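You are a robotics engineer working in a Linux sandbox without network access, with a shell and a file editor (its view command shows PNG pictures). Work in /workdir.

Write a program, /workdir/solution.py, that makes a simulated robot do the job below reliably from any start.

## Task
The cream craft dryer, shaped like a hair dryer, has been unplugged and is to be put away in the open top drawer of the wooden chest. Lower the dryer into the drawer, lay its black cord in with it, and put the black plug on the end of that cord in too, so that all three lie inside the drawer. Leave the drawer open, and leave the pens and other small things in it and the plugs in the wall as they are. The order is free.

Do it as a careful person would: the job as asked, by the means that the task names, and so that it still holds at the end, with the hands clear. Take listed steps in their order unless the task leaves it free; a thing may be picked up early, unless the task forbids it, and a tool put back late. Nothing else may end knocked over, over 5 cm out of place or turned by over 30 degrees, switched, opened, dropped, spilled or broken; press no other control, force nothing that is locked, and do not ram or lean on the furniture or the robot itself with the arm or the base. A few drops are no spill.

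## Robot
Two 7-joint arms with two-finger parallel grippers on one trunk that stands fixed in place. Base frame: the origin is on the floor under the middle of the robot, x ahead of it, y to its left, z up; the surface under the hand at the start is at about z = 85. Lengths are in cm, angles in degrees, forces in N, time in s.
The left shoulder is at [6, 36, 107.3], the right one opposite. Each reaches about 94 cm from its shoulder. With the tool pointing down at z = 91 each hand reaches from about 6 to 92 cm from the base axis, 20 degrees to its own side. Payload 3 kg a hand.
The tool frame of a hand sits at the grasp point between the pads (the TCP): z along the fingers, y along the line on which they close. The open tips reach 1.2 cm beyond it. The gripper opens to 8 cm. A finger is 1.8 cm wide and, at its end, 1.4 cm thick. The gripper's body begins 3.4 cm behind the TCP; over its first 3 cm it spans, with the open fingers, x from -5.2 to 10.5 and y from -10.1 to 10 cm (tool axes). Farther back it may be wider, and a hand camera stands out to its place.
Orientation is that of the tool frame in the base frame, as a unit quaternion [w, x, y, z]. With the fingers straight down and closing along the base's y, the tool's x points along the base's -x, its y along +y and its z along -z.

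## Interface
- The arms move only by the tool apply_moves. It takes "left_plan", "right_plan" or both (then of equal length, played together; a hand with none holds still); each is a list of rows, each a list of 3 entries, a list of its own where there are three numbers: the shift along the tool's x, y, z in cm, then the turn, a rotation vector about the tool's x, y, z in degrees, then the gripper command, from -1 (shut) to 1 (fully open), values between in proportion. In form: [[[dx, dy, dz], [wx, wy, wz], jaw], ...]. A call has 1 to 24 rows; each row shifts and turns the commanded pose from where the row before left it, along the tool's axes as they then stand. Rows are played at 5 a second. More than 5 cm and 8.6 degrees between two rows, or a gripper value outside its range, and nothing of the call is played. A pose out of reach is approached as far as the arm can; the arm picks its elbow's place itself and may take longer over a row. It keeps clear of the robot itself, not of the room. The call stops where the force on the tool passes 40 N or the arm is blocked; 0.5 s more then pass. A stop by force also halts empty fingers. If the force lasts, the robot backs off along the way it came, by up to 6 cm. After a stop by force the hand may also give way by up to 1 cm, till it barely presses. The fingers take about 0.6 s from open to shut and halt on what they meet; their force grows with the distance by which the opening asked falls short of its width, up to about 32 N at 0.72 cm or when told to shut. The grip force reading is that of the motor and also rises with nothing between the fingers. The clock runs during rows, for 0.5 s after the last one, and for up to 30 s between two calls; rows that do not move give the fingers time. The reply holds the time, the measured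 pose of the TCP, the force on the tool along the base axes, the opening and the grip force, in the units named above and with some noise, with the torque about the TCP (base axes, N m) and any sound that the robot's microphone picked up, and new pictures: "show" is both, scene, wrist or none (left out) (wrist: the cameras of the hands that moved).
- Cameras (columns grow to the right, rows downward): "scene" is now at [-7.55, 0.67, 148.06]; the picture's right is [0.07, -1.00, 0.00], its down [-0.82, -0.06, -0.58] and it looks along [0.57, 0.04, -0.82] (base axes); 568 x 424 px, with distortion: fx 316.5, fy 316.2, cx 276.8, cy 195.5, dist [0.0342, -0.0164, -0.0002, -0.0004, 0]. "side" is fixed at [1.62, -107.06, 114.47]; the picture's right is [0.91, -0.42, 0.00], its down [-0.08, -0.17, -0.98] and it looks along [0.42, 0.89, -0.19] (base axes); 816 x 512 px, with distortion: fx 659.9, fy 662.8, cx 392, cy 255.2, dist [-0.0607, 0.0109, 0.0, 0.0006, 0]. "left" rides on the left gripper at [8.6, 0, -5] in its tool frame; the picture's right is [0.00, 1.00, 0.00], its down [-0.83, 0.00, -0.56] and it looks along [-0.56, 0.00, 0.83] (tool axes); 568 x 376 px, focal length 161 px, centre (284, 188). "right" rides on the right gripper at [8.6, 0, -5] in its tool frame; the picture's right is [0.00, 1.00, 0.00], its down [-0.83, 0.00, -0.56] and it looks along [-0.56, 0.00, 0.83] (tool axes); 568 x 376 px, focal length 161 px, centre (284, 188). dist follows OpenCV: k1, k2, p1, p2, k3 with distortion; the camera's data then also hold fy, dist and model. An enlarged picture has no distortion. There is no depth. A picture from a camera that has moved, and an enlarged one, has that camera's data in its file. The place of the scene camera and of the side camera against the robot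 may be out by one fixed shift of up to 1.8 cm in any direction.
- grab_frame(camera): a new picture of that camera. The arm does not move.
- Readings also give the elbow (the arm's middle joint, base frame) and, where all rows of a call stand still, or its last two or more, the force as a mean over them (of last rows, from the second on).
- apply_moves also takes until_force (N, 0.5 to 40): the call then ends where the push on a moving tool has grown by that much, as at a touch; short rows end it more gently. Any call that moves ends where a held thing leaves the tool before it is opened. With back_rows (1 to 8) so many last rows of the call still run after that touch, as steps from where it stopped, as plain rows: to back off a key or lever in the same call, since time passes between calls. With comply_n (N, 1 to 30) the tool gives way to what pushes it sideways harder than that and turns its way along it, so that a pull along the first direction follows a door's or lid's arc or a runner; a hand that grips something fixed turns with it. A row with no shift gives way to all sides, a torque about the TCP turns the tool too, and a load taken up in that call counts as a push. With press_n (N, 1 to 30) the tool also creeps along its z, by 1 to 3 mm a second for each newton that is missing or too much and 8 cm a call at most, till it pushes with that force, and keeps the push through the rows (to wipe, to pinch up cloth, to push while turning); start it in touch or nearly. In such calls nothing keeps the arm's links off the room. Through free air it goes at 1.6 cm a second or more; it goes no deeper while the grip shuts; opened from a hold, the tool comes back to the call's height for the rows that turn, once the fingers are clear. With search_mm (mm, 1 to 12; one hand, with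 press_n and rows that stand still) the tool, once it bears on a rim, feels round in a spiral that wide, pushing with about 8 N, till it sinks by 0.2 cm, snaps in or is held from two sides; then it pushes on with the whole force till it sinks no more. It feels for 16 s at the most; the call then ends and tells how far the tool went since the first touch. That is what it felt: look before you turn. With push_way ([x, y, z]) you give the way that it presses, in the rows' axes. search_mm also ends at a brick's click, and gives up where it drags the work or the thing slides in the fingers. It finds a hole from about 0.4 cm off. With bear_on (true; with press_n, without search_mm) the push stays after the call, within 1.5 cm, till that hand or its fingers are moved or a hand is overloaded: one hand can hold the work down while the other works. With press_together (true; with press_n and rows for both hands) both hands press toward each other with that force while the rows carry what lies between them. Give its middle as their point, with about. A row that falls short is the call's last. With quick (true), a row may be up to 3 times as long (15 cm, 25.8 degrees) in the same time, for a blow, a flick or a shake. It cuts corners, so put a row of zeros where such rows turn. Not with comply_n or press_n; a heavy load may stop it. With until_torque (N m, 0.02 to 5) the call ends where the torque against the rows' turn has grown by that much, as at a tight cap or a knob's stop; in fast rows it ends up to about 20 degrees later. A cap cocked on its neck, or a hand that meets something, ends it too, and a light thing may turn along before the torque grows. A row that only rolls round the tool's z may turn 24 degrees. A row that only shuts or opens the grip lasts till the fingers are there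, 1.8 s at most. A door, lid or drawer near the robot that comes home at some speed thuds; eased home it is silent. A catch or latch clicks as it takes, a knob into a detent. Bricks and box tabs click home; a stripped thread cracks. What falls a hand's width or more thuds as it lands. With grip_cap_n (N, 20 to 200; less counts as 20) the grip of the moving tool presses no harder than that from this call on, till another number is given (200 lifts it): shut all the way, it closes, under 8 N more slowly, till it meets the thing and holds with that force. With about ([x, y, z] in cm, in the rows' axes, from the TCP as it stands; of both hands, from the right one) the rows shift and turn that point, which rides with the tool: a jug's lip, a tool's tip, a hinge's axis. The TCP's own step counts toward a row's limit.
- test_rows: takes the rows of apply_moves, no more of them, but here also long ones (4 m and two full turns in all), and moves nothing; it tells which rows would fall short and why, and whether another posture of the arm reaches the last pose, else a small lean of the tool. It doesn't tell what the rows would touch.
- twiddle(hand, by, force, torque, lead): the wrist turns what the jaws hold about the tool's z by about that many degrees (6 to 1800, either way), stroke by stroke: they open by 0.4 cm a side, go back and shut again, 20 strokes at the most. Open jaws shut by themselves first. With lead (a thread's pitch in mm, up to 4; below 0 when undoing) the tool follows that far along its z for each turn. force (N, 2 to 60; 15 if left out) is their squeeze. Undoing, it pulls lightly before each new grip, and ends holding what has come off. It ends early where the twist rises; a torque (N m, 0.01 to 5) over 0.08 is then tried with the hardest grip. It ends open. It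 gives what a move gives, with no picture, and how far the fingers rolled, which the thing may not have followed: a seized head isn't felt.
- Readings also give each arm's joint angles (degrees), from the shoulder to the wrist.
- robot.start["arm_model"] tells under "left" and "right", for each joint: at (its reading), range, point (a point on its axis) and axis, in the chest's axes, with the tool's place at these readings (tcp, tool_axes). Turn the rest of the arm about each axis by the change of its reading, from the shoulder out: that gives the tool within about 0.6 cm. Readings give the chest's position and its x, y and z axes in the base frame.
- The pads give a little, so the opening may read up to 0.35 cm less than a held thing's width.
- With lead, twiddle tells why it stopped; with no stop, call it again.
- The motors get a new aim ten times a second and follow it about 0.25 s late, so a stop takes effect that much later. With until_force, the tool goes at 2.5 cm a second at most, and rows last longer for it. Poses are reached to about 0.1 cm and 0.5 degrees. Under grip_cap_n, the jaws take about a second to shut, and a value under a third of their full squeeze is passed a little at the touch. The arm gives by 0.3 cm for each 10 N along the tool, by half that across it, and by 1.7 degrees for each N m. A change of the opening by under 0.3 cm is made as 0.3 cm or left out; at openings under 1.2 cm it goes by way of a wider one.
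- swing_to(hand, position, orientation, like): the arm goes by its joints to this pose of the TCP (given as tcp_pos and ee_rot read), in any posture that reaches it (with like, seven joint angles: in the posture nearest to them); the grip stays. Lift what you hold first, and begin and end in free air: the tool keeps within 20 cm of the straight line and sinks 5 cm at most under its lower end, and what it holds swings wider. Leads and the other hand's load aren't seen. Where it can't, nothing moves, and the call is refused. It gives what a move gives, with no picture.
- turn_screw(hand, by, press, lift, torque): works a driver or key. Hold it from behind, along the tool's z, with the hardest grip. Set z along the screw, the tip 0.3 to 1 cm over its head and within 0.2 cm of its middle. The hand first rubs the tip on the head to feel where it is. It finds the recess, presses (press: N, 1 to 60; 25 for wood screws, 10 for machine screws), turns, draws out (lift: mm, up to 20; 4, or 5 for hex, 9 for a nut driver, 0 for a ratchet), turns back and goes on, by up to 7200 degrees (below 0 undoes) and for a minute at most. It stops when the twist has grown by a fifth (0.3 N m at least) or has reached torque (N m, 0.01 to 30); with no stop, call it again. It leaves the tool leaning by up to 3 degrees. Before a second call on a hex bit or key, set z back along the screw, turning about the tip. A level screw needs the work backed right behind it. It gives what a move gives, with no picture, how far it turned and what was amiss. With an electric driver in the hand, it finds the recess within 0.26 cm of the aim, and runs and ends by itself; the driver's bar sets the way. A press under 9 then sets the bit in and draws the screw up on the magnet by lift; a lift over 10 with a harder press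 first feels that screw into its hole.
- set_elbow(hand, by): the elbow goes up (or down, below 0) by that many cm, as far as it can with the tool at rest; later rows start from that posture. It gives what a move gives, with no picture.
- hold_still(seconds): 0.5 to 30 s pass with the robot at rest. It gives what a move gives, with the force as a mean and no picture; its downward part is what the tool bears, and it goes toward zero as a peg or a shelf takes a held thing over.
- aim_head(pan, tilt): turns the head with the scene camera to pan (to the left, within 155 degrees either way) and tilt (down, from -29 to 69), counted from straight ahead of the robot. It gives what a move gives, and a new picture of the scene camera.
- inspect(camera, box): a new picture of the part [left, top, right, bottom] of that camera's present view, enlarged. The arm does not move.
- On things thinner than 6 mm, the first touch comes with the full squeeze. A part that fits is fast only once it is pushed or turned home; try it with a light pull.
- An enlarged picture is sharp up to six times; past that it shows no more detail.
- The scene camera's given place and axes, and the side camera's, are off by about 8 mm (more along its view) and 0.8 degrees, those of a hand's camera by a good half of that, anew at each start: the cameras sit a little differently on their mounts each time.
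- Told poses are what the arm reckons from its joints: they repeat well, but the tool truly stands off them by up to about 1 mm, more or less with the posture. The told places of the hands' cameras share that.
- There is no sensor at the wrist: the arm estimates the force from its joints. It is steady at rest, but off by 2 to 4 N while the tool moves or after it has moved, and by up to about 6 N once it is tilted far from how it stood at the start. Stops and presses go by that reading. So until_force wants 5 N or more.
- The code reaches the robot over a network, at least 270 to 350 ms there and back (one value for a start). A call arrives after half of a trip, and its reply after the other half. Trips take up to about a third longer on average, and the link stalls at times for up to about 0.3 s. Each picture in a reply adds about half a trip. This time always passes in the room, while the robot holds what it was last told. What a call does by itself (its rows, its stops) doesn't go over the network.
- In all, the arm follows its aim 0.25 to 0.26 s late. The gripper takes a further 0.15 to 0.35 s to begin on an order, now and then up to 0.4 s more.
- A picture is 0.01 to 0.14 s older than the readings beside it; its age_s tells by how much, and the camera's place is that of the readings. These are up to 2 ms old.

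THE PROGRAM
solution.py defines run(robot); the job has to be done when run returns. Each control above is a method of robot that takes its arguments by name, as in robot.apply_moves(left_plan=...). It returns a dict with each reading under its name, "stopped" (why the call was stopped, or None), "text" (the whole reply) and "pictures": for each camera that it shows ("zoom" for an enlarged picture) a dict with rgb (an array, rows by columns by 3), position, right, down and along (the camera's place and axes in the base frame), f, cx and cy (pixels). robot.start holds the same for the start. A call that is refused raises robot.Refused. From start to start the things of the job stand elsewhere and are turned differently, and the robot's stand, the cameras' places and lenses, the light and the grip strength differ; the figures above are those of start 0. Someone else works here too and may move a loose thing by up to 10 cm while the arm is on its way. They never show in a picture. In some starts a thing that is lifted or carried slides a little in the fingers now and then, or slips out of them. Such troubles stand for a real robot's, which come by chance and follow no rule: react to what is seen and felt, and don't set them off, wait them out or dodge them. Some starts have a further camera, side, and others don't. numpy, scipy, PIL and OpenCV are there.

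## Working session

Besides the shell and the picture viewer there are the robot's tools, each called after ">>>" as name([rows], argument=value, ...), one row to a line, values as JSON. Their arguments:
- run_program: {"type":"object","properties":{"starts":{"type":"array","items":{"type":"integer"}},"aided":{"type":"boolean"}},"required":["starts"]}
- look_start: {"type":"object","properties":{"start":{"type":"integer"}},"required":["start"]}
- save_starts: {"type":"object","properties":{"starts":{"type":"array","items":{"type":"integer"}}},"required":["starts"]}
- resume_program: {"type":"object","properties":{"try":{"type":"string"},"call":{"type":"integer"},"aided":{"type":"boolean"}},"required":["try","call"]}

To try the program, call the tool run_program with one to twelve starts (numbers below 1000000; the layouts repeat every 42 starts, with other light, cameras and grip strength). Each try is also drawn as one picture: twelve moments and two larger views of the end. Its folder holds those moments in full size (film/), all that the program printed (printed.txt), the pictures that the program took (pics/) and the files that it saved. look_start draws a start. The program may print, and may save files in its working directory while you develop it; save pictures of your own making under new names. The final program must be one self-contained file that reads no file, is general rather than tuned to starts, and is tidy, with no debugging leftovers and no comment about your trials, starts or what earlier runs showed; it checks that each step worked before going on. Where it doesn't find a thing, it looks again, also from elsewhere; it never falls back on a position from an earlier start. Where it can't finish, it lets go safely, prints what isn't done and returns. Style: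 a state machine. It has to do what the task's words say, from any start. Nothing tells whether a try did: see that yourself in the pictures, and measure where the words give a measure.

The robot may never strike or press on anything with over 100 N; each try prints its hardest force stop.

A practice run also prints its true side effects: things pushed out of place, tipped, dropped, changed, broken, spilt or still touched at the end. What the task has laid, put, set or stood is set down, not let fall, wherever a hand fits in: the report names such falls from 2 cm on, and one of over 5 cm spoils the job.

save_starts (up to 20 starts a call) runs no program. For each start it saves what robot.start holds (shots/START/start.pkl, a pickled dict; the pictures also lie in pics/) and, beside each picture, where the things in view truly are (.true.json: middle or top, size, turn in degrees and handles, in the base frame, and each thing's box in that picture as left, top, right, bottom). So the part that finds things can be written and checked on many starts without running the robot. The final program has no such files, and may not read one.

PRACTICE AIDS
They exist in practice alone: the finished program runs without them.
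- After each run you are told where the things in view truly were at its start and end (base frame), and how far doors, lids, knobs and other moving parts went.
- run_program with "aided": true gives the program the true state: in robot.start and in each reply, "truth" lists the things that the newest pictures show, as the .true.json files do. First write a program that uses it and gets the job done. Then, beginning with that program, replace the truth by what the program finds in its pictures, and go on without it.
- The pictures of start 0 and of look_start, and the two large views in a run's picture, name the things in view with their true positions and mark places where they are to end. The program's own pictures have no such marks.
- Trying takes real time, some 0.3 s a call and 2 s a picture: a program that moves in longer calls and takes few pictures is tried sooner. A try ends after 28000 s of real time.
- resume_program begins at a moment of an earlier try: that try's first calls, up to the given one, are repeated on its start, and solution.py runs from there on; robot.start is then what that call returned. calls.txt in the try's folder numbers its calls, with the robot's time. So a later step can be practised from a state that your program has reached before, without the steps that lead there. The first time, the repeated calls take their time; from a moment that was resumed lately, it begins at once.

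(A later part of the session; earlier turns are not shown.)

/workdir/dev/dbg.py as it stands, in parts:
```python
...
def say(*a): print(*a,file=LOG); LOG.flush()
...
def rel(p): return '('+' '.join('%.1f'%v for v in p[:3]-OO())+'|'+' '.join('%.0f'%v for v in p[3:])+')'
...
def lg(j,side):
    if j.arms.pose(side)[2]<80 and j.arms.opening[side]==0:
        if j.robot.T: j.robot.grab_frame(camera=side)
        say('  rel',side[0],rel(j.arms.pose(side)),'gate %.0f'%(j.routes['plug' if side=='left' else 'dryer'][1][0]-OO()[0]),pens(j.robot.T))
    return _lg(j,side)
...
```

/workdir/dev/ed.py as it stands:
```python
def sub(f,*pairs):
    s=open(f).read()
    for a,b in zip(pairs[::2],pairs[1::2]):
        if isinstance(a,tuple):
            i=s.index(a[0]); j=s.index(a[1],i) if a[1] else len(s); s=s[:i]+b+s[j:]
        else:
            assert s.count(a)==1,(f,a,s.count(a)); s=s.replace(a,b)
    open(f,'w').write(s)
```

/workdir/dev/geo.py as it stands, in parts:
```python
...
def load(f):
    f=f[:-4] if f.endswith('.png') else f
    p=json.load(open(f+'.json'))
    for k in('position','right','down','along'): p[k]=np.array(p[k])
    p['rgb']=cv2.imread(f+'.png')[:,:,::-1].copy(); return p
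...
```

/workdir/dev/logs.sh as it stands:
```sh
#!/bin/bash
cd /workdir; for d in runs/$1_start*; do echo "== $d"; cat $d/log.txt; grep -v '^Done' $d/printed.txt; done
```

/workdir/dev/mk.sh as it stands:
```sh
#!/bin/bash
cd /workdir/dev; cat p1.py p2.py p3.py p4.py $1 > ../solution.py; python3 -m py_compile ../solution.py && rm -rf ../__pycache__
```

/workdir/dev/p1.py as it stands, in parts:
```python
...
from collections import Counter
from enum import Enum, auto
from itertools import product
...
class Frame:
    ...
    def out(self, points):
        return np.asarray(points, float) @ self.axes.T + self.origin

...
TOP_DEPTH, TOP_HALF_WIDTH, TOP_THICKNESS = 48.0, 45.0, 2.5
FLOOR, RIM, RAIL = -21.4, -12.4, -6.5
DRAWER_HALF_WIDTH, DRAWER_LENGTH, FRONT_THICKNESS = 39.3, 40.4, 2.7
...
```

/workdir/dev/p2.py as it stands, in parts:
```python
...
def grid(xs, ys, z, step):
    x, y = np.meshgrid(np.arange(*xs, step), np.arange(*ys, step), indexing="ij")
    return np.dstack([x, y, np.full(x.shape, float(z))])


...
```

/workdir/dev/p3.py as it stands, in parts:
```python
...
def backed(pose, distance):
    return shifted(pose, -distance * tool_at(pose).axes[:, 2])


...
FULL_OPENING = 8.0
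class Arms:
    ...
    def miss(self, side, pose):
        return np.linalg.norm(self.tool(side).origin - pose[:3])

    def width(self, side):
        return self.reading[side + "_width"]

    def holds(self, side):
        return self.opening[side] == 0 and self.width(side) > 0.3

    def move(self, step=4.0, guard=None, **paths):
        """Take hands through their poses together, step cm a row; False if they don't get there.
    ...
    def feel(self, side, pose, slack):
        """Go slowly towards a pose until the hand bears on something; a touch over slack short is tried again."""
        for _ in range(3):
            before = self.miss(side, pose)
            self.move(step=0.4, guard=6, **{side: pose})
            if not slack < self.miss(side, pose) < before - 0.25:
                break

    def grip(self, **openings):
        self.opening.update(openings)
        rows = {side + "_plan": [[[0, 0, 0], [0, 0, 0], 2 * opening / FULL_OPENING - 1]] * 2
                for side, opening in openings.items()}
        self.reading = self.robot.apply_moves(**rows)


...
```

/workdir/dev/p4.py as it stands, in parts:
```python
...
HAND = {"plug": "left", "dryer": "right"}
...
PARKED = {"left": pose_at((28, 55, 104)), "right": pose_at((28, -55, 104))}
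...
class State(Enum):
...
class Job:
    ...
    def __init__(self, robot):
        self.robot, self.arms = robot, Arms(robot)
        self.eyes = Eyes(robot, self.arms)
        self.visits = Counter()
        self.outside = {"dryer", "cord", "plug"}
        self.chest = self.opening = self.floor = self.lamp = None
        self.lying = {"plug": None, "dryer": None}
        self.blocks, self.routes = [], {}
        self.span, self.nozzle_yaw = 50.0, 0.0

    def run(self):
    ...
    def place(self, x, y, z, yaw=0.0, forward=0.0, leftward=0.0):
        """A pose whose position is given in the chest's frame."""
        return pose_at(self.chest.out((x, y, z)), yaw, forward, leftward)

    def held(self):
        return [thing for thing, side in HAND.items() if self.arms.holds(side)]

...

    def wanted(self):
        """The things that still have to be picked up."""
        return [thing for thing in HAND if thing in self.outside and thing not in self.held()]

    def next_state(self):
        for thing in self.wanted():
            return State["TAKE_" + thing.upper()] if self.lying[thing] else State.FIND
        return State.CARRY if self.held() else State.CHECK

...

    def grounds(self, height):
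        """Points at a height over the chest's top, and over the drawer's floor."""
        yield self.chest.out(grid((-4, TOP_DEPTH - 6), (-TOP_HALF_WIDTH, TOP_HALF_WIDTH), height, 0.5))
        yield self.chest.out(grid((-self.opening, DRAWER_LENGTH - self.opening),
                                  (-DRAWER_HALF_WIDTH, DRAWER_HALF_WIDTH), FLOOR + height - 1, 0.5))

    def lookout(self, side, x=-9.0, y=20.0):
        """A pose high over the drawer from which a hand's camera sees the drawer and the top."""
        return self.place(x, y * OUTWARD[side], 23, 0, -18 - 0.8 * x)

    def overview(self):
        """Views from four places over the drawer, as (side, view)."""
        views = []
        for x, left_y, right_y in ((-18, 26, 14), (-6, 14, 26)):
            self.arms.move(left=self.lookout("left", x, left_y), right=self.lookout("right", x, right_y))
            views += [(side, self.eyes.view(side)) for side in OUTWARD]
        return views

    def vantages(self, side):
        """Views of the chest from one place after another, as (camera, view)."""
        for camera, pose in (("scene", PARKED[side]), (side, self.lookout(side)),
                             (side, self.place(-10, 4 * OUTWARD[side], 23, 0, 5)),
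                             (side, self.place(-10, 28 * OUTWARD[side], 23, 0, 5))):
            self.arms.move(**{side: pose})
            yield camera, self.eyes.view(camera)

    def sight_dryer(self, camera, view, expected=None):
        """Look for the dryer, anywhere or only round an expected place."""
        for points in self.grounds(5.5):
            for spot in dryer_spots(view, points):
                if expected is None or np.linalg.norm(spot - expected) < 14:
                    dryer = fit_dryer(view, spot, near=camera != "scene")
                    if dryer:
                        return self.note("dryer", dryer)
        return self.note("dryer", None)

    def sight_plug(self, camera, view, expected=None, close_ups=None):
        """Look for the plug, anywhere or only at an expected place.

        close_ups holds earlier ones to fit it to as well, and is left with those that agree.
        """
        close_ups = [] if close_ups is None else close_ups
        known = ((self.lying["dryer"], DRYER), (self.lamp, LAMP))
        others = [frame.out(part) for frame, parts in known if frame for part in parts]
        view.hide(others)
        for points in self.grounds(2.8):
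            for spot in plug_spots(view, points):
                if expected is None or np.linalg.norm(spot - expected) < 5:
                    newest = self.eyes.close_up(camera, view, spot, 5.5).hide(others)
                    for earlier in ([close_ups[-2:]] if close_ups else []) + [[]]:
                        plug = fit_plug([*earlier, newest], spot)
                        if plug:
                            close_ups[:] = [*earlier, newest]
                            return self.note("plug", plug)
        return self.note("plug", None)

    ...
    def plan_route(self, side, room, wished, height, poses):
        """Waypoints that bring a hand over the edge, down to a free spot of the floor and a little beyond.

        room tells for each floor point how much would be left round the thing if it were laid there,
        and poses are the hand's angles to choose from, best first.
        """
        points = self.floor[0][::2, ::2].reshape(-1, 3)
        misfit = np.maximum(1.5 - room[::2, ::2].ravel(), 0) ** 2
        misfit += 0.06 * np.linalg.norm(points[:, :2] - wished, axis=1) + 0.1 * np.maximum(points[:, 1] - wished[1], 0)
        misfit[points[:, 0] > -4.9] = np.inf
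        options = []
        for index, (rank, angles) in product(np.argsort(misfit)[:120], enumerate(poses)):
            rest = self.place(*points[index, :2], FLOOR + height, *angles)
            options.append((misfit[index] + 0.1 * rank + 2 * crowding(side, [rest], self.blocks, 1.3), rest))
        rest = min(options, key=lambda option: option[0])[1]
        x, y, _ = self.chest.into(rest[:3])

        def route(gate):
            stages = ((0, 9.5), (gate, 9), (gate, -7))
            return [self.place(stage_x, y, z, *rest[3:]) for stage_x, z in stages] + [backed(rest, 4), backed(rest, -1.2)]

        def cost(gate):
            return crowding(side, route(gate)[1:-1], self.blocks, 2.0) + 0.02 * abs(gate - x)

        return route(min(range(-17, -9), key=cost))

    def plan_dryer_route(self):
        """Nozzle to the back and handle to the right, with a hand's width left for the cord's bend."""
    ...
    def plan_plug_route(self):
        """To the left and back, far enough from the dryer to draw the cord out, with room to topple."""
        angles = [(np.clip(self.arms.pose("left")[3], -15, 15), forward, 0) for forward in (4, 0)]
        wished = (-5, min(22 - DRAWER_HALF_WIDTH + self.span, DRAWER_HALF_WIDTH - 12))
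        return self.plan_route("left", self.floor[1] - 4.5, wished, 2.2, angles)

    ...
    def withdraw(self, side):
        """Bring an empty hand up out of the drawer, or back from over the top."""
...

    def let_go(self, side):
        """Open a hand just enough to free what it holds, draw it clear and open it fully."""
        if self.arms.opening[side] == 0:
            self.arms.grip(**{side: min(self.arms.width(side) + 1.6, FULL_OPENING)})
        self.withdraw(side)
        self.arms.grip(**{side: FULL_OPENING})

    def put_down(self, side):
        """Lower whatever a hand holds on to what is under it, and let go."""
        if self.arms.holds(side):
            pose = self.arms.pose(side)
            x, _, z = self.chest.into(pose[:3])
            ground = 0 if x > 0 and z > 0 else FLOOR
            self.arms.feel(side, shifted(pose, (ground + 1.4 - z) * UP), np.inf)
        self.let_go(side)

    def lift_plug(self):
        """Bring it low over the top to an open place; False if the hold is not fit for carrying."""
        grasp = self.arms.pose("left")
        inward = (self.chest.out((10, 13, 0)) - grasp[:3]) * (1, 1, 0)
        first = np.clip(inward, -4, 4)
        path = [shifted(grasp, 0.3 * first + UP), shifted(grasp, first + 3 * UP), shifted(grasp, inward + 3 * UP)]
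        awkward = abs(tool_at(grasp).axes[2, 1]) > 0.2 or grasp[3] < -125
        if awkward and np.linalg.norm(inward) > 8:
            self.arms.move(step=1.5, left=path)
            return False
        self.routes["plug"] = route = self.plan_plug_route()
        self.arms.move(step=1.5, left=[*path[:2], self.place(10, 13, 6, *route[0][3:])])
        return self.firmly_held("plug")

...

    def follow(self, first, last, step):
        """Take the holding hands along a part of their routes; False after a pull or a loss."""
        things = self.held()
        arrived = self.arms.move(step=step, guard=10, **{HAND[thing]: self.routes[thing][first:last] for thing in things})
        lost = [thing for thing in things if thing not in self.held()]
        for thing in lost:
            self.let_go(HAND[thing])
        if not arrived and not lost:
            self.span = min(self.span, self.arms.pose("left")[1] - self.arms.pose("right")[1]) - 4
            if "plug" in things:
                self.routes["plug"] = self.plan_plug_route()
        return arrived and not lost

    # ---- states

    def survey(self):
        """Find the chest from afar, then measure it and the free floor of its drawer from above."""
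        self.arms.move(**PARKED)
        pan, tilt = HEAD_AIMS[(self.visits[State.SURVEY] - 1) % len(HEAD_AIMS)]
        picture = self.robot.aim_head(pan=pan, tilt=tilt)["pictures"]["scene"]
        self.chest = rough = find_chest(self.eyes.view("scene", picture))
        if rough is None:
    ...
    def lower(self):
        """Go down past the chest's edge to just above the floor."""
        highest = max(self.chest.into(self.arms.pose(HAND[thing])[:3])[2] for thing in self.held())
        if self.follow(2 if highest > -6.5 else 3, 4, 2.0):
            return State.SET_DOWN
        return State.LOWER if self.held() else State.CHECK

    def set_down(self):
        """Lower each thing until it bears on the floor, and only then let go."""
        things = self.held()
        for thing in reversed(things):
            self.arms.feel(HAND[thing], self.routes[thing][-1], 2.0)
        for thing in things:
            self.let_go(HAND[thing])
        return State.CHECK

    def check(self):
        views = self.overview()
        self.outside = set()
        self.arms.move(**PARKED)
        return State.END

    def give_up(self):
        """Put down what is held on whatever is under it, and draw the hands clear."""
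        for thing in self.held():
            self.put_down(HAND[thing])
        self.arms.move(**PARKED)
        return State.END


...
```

>>> run_program(starts=[13,19], aided=true)

```text
start 13: the program ran to its end; ended at 186 s after 45 calls; force stops 0; side effects: none; picture: runs/025_start13/film.png
truly, at the start (base frame, cm): craft dryer middle [77.5, -15.1, 90.9], turned 0.0 degrees; top craft chest drawer inside top [49.2, 10.0, 63.6], turned -90.0 degrees; craft dryer cord middle [75.7, 2.3, 87.3]; craft dryer plug middle [87.2, 27.3, 86.9], turned 89.0 degrees; light box power button middle [63.8, -24.5, 87.2], slid to -0.0 (shut 0.0, open 0.2); dryer switch middle [73.8, -17.8, 91.5], slid to 0.0 (shut 0.0, open 1.4); rubber stamp middle [65.0, 50.0, 88.9], turned 0.0 degrees; desk lamp middle [80.9, 40.0, 107.8], turned -90.0 degrees; light box middle [77.8, -8.0, 86.1], turned -90.0 degrees; top craft chest drawer middle [42.5, 10.0, 68.1], slid to 30.0 (shut 0.0, open 39.3); art brush middle [61.3, 18.5, 64.0], turned -89.0 degrees; pencil middle [40.5, 31.2, 63.9], turned -121.0 degrees; eraser middle [60.8, 42.0, 64.1], turned -61.0 degrees
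truly, at the end (base frame, cm): craft dryer middle [77.5, -15.1, 90.9], turned 0.0 degrees; top craft chest drawer inside top [49.2, 10.0, 63.6], turned -90.0 degrees; craft dryer cord middle [75.7, 2.3, 87.3]; craft dryer plug middle [87.2, 27.3, 86.9], turned 89.0 degrees; rubber stamp middle [65.0, 50.0, 88.9], turned 0.0 degrees; pencil middle [40.5, 31.2, 63.9], turned -121.0 degrees; top craft chest drawer middle [42.5, 10.0, 68.1], slid to 30.0 (shut 0.0, open 39.3); eraser middle [60.8, 42.0, 64.1], turned -61.0 degrees; desk lamp middle [80.9, 40.0, 107.8], turned -90.0 degrees; art brush middle [61.3, 18.5, 64.0], turned -89.0 degrees
truly, parts that move: light box power button slides from 0 (shut) to 2 (open) mm: -0 at the start, -0 to -0 on the way, -0 at the end; dryer switch slides from 0 (shut) to 14 (open) mm: 0 at the start, 0 to 0 on the way, 0 at the end; top craft chest drawer slides from 0 (shut) to 393 (open) mm: 300 at the start, 300 to 300 on the way, 300 at the end; middle craft chest drawer slides from 0 (shut) to 393 (open) mm: 0 at the start, 0 to 0 on the way, 0 at the end

start 19: the program ran to its end; ended at 188 s after 48 calls; force stops 0; side effects: none; picture: runs/025_start19/film.png
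truly, at the start (base frame, cm): craft dryer middle [77.5, -5.1, 90.9], turned 0.0 degrees; top craft chest drawer inside top [49.2, 20.0, 63.6], turned -90.0 degrees; craft dryer cord middle [67.2, 10.0, 87.5]; craft dryer plug middle [86.8, 34.9, 87.1], turned -102.0 degrees; light box power button middle [63.8, -14.5, 87.2], slid to -0.0 (shut 0.0, open 0.2); dryer switch middle [73.8, -7.8, 91.5], slid to 0.0 (shut 0.0, open 1.4); light box middle [77.8, 2.0, 86.1], turned -90.0 degrees; rubber stamp middle [65.0, 60.0, 88.9], turned 0.0 degrees; desk lamp middle [80.9, 50.0, 107.8], turned -90.0 degrees; eraser middle [51.9, -7.1, 64.1], turned -91.0 degrees; light box plug middle [103.8, -14.0, 100.0], turned -90.0 degrees; light box cord middle [100.0, -9.0, 87.8]; desk fan vanes middle [81.1, -49.0, 111.5], turned to 0.0 degrees (shut 0.0, open 180.0); pencil middle [40.5, 41.2, 63.9], turned -121.0 degrees; top craft chest drawer middle [42.5, 20.0, 68.1], slid to 30.0 (shut 0.0, open 39.3); highlighter middle [61.1, 4.7, 64.4], turned -95.0 degrees
truly, at the end (base frame, cm): craft dryer middle [77.5, -5.1, 90.9], turned 0.0 degrees; top craft chest drawer inside top [49.2, 20.0, 63.6], turned -90.0 degrees; craft dryer cord middle [67.2, 10.0, 87.5]; craft dryer plug middle [86.8, 34.9, 87.1], turned -102.0 degrees; rubber stamp middle [65.0, 60.0, 88.9], turned 0.0 degrees; pencil middle [40.5, 41.2, 63.9], turned -121.0 degrees; top craft chest drawer middle [42.5, 20.0, 68.1], slid to 30.0 (shut 0.0, open 39.3); eraser middle [60.8, 52.0, 64.1], turned -61.0 degrees; desk lamp middle [80.9, 50.0, 107.8], turned -90.0 degrees; art brush middle [61.3, 28.5, 64.0], turned -89.0 degrees
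truly, parts that move: light box power button slides from 0 (shut) to 2 (open) mm: -0 at the start, -0 to -0 on the way, -0 at the end; dryer switch slides from 0 (shut) to 14 (open) mm: 0 at the start, 0 to 0 on the way, 0 at the end; desk fan vanes turns from 0 (shut) to 180 (open) degrees: 0 at the start, 0 to 0 on the way, 0 at the end; top craft chest drawer slides from 0 (shut) to 393 (open) mm: 300 at the start, 300 to 300 on the way, 300 at the end; desk lamp switch slides from 0 (shut) to 2 (open) mm: -0 at the start, -0 to -0 on the way, -0 at the end
```

```bash
cd /workdir/dev; ./logs.sh 025
```

```text
== runs/025_start13
[0. 0. 0.]
-170 (-15, 4) True [69, 34, -60, 116, 39, 49, -27] [15, 18, -3, 117, 0, 41, -2] dt 2.7 [-1.4  1.2 -4.5] gate [10, -16, -7, 159, -4, 32, -8] end [4, 43, 0, 141, 6, -8, -16] wrist [-16, 23, 1]
-170 (0, 0) True [72, 42, -67, 112, 47, 59, -17] [11, 19, 1, 115, 0, 46, 12] dt 3.2 [-2.4  2.3 -6.9] gate [6, -14, -3, 156, -1, 38, 4] end [3, 42, 0, 140, 3, -2, 0] wrist [-15, 24, 2]
-104 (-15, 4) True [44, 21, -32, 117, 15, 42, -12] [15, 18, -3, 118, 0, 40, -2] dt 1.9 [-0.2  0.1 -0.8] gate [10, -16, -7, 159, -4, 32, -8] end [3, 43, 1, 142, 6, -8, -17] wrist [-16, 23, 1]
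-104 (0, 0) True [49, 24, -39, 114, 20, 48, -1] [11, 19, 1, 114, 0, 46, 13] dt 2.2 [-0.4  0.2 -1.5] gate [6, -14, -3, 157, -1, 37, 4] end [3, 42, 0, 140, 3, -2, 1] wrist [-15, 24, 2]
50 (15, 4) True [-7, 19, 20, 118, -11, 41, 35] [14, 18, -2, 118, 0, 40, 28] dt 1.6 [-0.1  0.  -0.3] gate [9, -16, -6, 159, -4, 32, 21] end [3, 43, 0, 141, 3, -8, 16] wrist [-16, 24, 1]
50 (0, 0) True [-4, 20, 17, 114, -8, 47, 17] [11, 19, 2, 115, -1, 46, 13] dt 1.4 [-0.1  0.  -0.2] gate [5, -14, -2, 156, -1, 38, 4] end [2, 42, 1, 140, 1, -2, 1] wrist [-15, 24, 2]
== runs/025_start19
[ 0. 10.  0.]
-170 (-15, 4) True [62, 33, -63, 118, 40, 48, -38] [0, 16, 3, 121, -2, 39, -10] dt 2.9 [-2.   1.  -5.4] gate [-8, -14, -4, 158, 0, 33, -26] end [-11, 43, 3, 140, 10, -7, -34] wrist [-16, 21, 1]
-170 (0, 0) True [58, 32, -60, 116, 36, 52, -20] [3, 18, 0, 118, 0, 45, 3] dt 2.7 [-1.6  0.7 -4.3] gate [-5, -13, -7, 155, -2, 38, -10] end [-9, 42, 0, 139, 6, -1, -15] wrist [-14, 21, 2]
-104 (-15, 4) True [35, 19, -33, 120, 15, 40, -22] [1, 16, 2, 121, -1, 39, -11] dt 2.1 [-0.2  0.  -0.9] gate [-7, -15, -4, 158, 0, 33, -26] end [-12, 43, 3, 140, 10, -7, -34] wrist [-16, 21, 1]
-104 (0, 0) True [29, 20, -27, 117, 12, 46, -5] [3, 18, 0, 117, 0, 45, 3] dt 1.9 [-0.2  0.1 -0.6] gate [-4, -13, -7, 155, -3, 38, -9] end [-8, 42, 0, 139, 7, -1, -16] wrist [-14, 21, 2]
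50 (15, 4) True [-18, 17, 21, 120, -10, 40, 25] [6, 16, -3, 121, 1, 39, 17] dt 1.7 [-0.1 -0.  -0.4] gate [-2, -15, -9, 158, -3, 33, 6] end [-11, 43, 3, 140, 15, -7, -9] wrist [-15, 20, 1]
50 (0, 0) True [-13, 18, 17, 118, -7, 45, 7] [3, 17, 0, 118, 0, 45, 2] dt 1.6 [-0.   0.  -0.1] gate [-5, -13, -7, 155, -2, 38, -10] end [-9, 42, 0, 139, 7, -1, -16] wrist [-14, 21, 2]
```

```bash
cd /workdir/dev; cp p?.py dbg.py old/; cat > /tmp/e.py <<'EOF'
import sys; sys.path.insert(0,'/workdir/dev')
from ed import sub
sub('p3.py','''    def grip(self, **openings):''','''    def square_up(self, side):
        """Undo the sideways swing that turning the hand gives the elbow, in stages so that the tool stays put."""
        pose = {"position": self.reading[side + "_tcp_pos"], "orientation": self.reading[side + "_ee_rot"]}
        joints = np.array(self.reading[side + "_joint angles"])
        upright = joints * (1, 1, 0, 1, 0, 1, 1) + (0.9 * joints[2], 0, 0, 0, 0, 0, 0.6 * joints[4])
        with suppress(self.robot.Refused):
            for like in np.linspace(joints, upright, int((abs(joints[2]) + 22) / 28) + 1)[1:]:
                self.reading = self.robot.swing_to(hand=side, like=like.tolist(), **pose)

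    def grip(self, **openings):''')
sub('p1.py','from enum import','from contextlib import suppress\nfrom enum import')
sub('p4.py',
('    def let_go(self, side):','    def put_down'),'''    def let_go(self, side):
        """Open a hand a little, lift its fingers off the ground, open it fully and draw it clear."""
        if self.arms.holds(side):
            self.arms.grip(**{side: min(self.arms.width(side) + 1.6, FULL_OPENING)})
        if self.arms.opening[side] < FULL_OPENING:
            self.arms.move(step=1.0, **{side: backed(self.arms.pose(side), 1.2)})
            self.arms.grip(**{side: FULL_OPENING})
        self.withdraw(side)

''',
'''        self.arms.move(step=1.5, left=[*path[:2], self.place(10, 13, 6, *route[0][3:])])
''','''        if self.arms.move(step=1.5, left=[*path[:2], self.place(10, 13, 6, *route[0][3:])]):
            self.arms.square_up("left")
''',
'''        self.span, self.nozzle_yaw = 50.0, 0.0
''','''        self.span, self.inset, self.nozzle_yaw = 50.0, 4.9, 0.0
        self.laid = set()
''',
'points[:, 0] > -4.9]','points[:, 0] > -self.inset]',
('    def grounds(self, height):','    def lookout'),'''    def grounds(self, thing, height):
        """Points at a height over the chest's top and over the drawer's floor, the likelier first."""
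        top = grid((-4, TOP_DEPTH - 6), (-TOP_HALF_WIDTH, TOP_HALF_WIDTH), height, 0.5)
        floor = grid((-self.opening, DRAWER_LENGTH - self.opening), (-DRAWER_HALF_WIDTH, DRAWER_HALF_WIDTH),
                     FLOOR + height - 1, 0.5)
        return [self.chest.out(points) for points in ((floor, top) if thing in self.laid else (top, floor))]

''',
'self.grounds(5.5)','self.grounds("dryer", 5.5)',
'self.grounds(2.8)','self.grounds("plug", 2.8)',
'''        for camera, pose in (("scene", PARKED[side]), (side, self.lookout(side)),
''','''        for camera, pose in ((side, self.lookout(side)), ("scene", PARKED[side]),
''',
'''    def wanted(self):
        """The things that still have to be picked up."""
''','''    def wanted(self):
        """The things that are neither in a hand nor seen in the drawer."""
''',
('    def follow(self','    # ---- states'),'''    def follow(self, first, last, step):
        """Take the holding hands along a part of their routes; False after a hindrance or a loss."""
        things = self.held()
        paths = {HAND[thing]: self.routes[thing][first:last] for thing in things}
        arrived = self.arms.move(step=step, guard=10, **paths)
        lost = [thing for thing in things if thing not in self.held()]
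        for thing in lost:
            self.let_go(HAND[thing])
        if not arrived and not lost:
            self.make_room()
        return arrived and not lost

    def make_room(self):
        """Plan again with the hands nearer to each other, to slacken the cord, and further from the edge."""
        self.span = min(self.span, self.arms.pose("left")[1] - self.arms.pose("right")[1]) - 4
        self.inset = min(self.inset + 2, self.opening / 2)
        for thing in self.held():
            self.routes[thing] = self.plan_plug_route() if thing == "plug" else self.plan_dryer_route()

''',
'''        return State.LOWER if self.held() else State.CHECK
''','''        return State.LOWER if self.held() else self.next_state()
''',
('    def set_down(self):','    def give_up'),'''    def set_down(self):
        """Lower each thing until it bears on the floor, and only then let go."""
        things = self.held()
        for thing in reversed(things):
            self.arms.feel(HAND[thing], self.routes[thing][-1], 2.0)
        short = max(self.arms.miss(HAND[thing], self.routes[thing][-1]) for thing in things)
        if short > 3.0 and self.held() and self.visits[State.SET_DOWN] < 4:
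            self.make_room()
            return State.LOWER
        for thing in things:
            self.let_go(HAND[thing])
        self.laid.update(things)
        return self.next_state()

    def check(self):
        views = self.overview()
        self.outside.discard("cord")
        self.arms.move(**PARKED)
        return State.END

''')
sub('dbg.py',"say('  rel',side[0],rel(j.arms.pose(side)),","say('  rel',side[0],rel(j.arms.pose(side)),'q5 %.0f'%j.arms.reading[side+'_joint angles'][4],")
EOF
python3 /tmp/e.py && ./mk.sh dbg.py; python3 - <<'EOF'
import json,glob,os
for d in sorted(glob.glob('/workdir/shots/*'),key=lambda d:int(os.path.basename(d))):
    f=glob.glob(d+'/**/*scene*.true.json',recursive=True)
    T=json.load(open(f[0])); T=T if isinstance(T,list) else T.get('things',T)
    T={t['name']:t for t in T}
    print(os.path.basename(d),round(T['craft dryer']['yaw']),end='; ')
EOF
```

```text
0 0; 1 0; 2 0; 3 0; 4 0; 5 0; 6 0; 7 0; 8 0; 9 0; 10 0; 11 0; 12 0; 13 0; 14 0; 15 0; 16 0; 17 0; 18 0; 19 0; 20 0; 21 0; 22 0; 23 0; 24 0; 25 0; 26 0; 27 0; 28 0; 29 0; 30 0; 31 0; 32 0; 33 0; 34 0; 35 0; 36 0; 37 0; 38 0; 39 0; 
```

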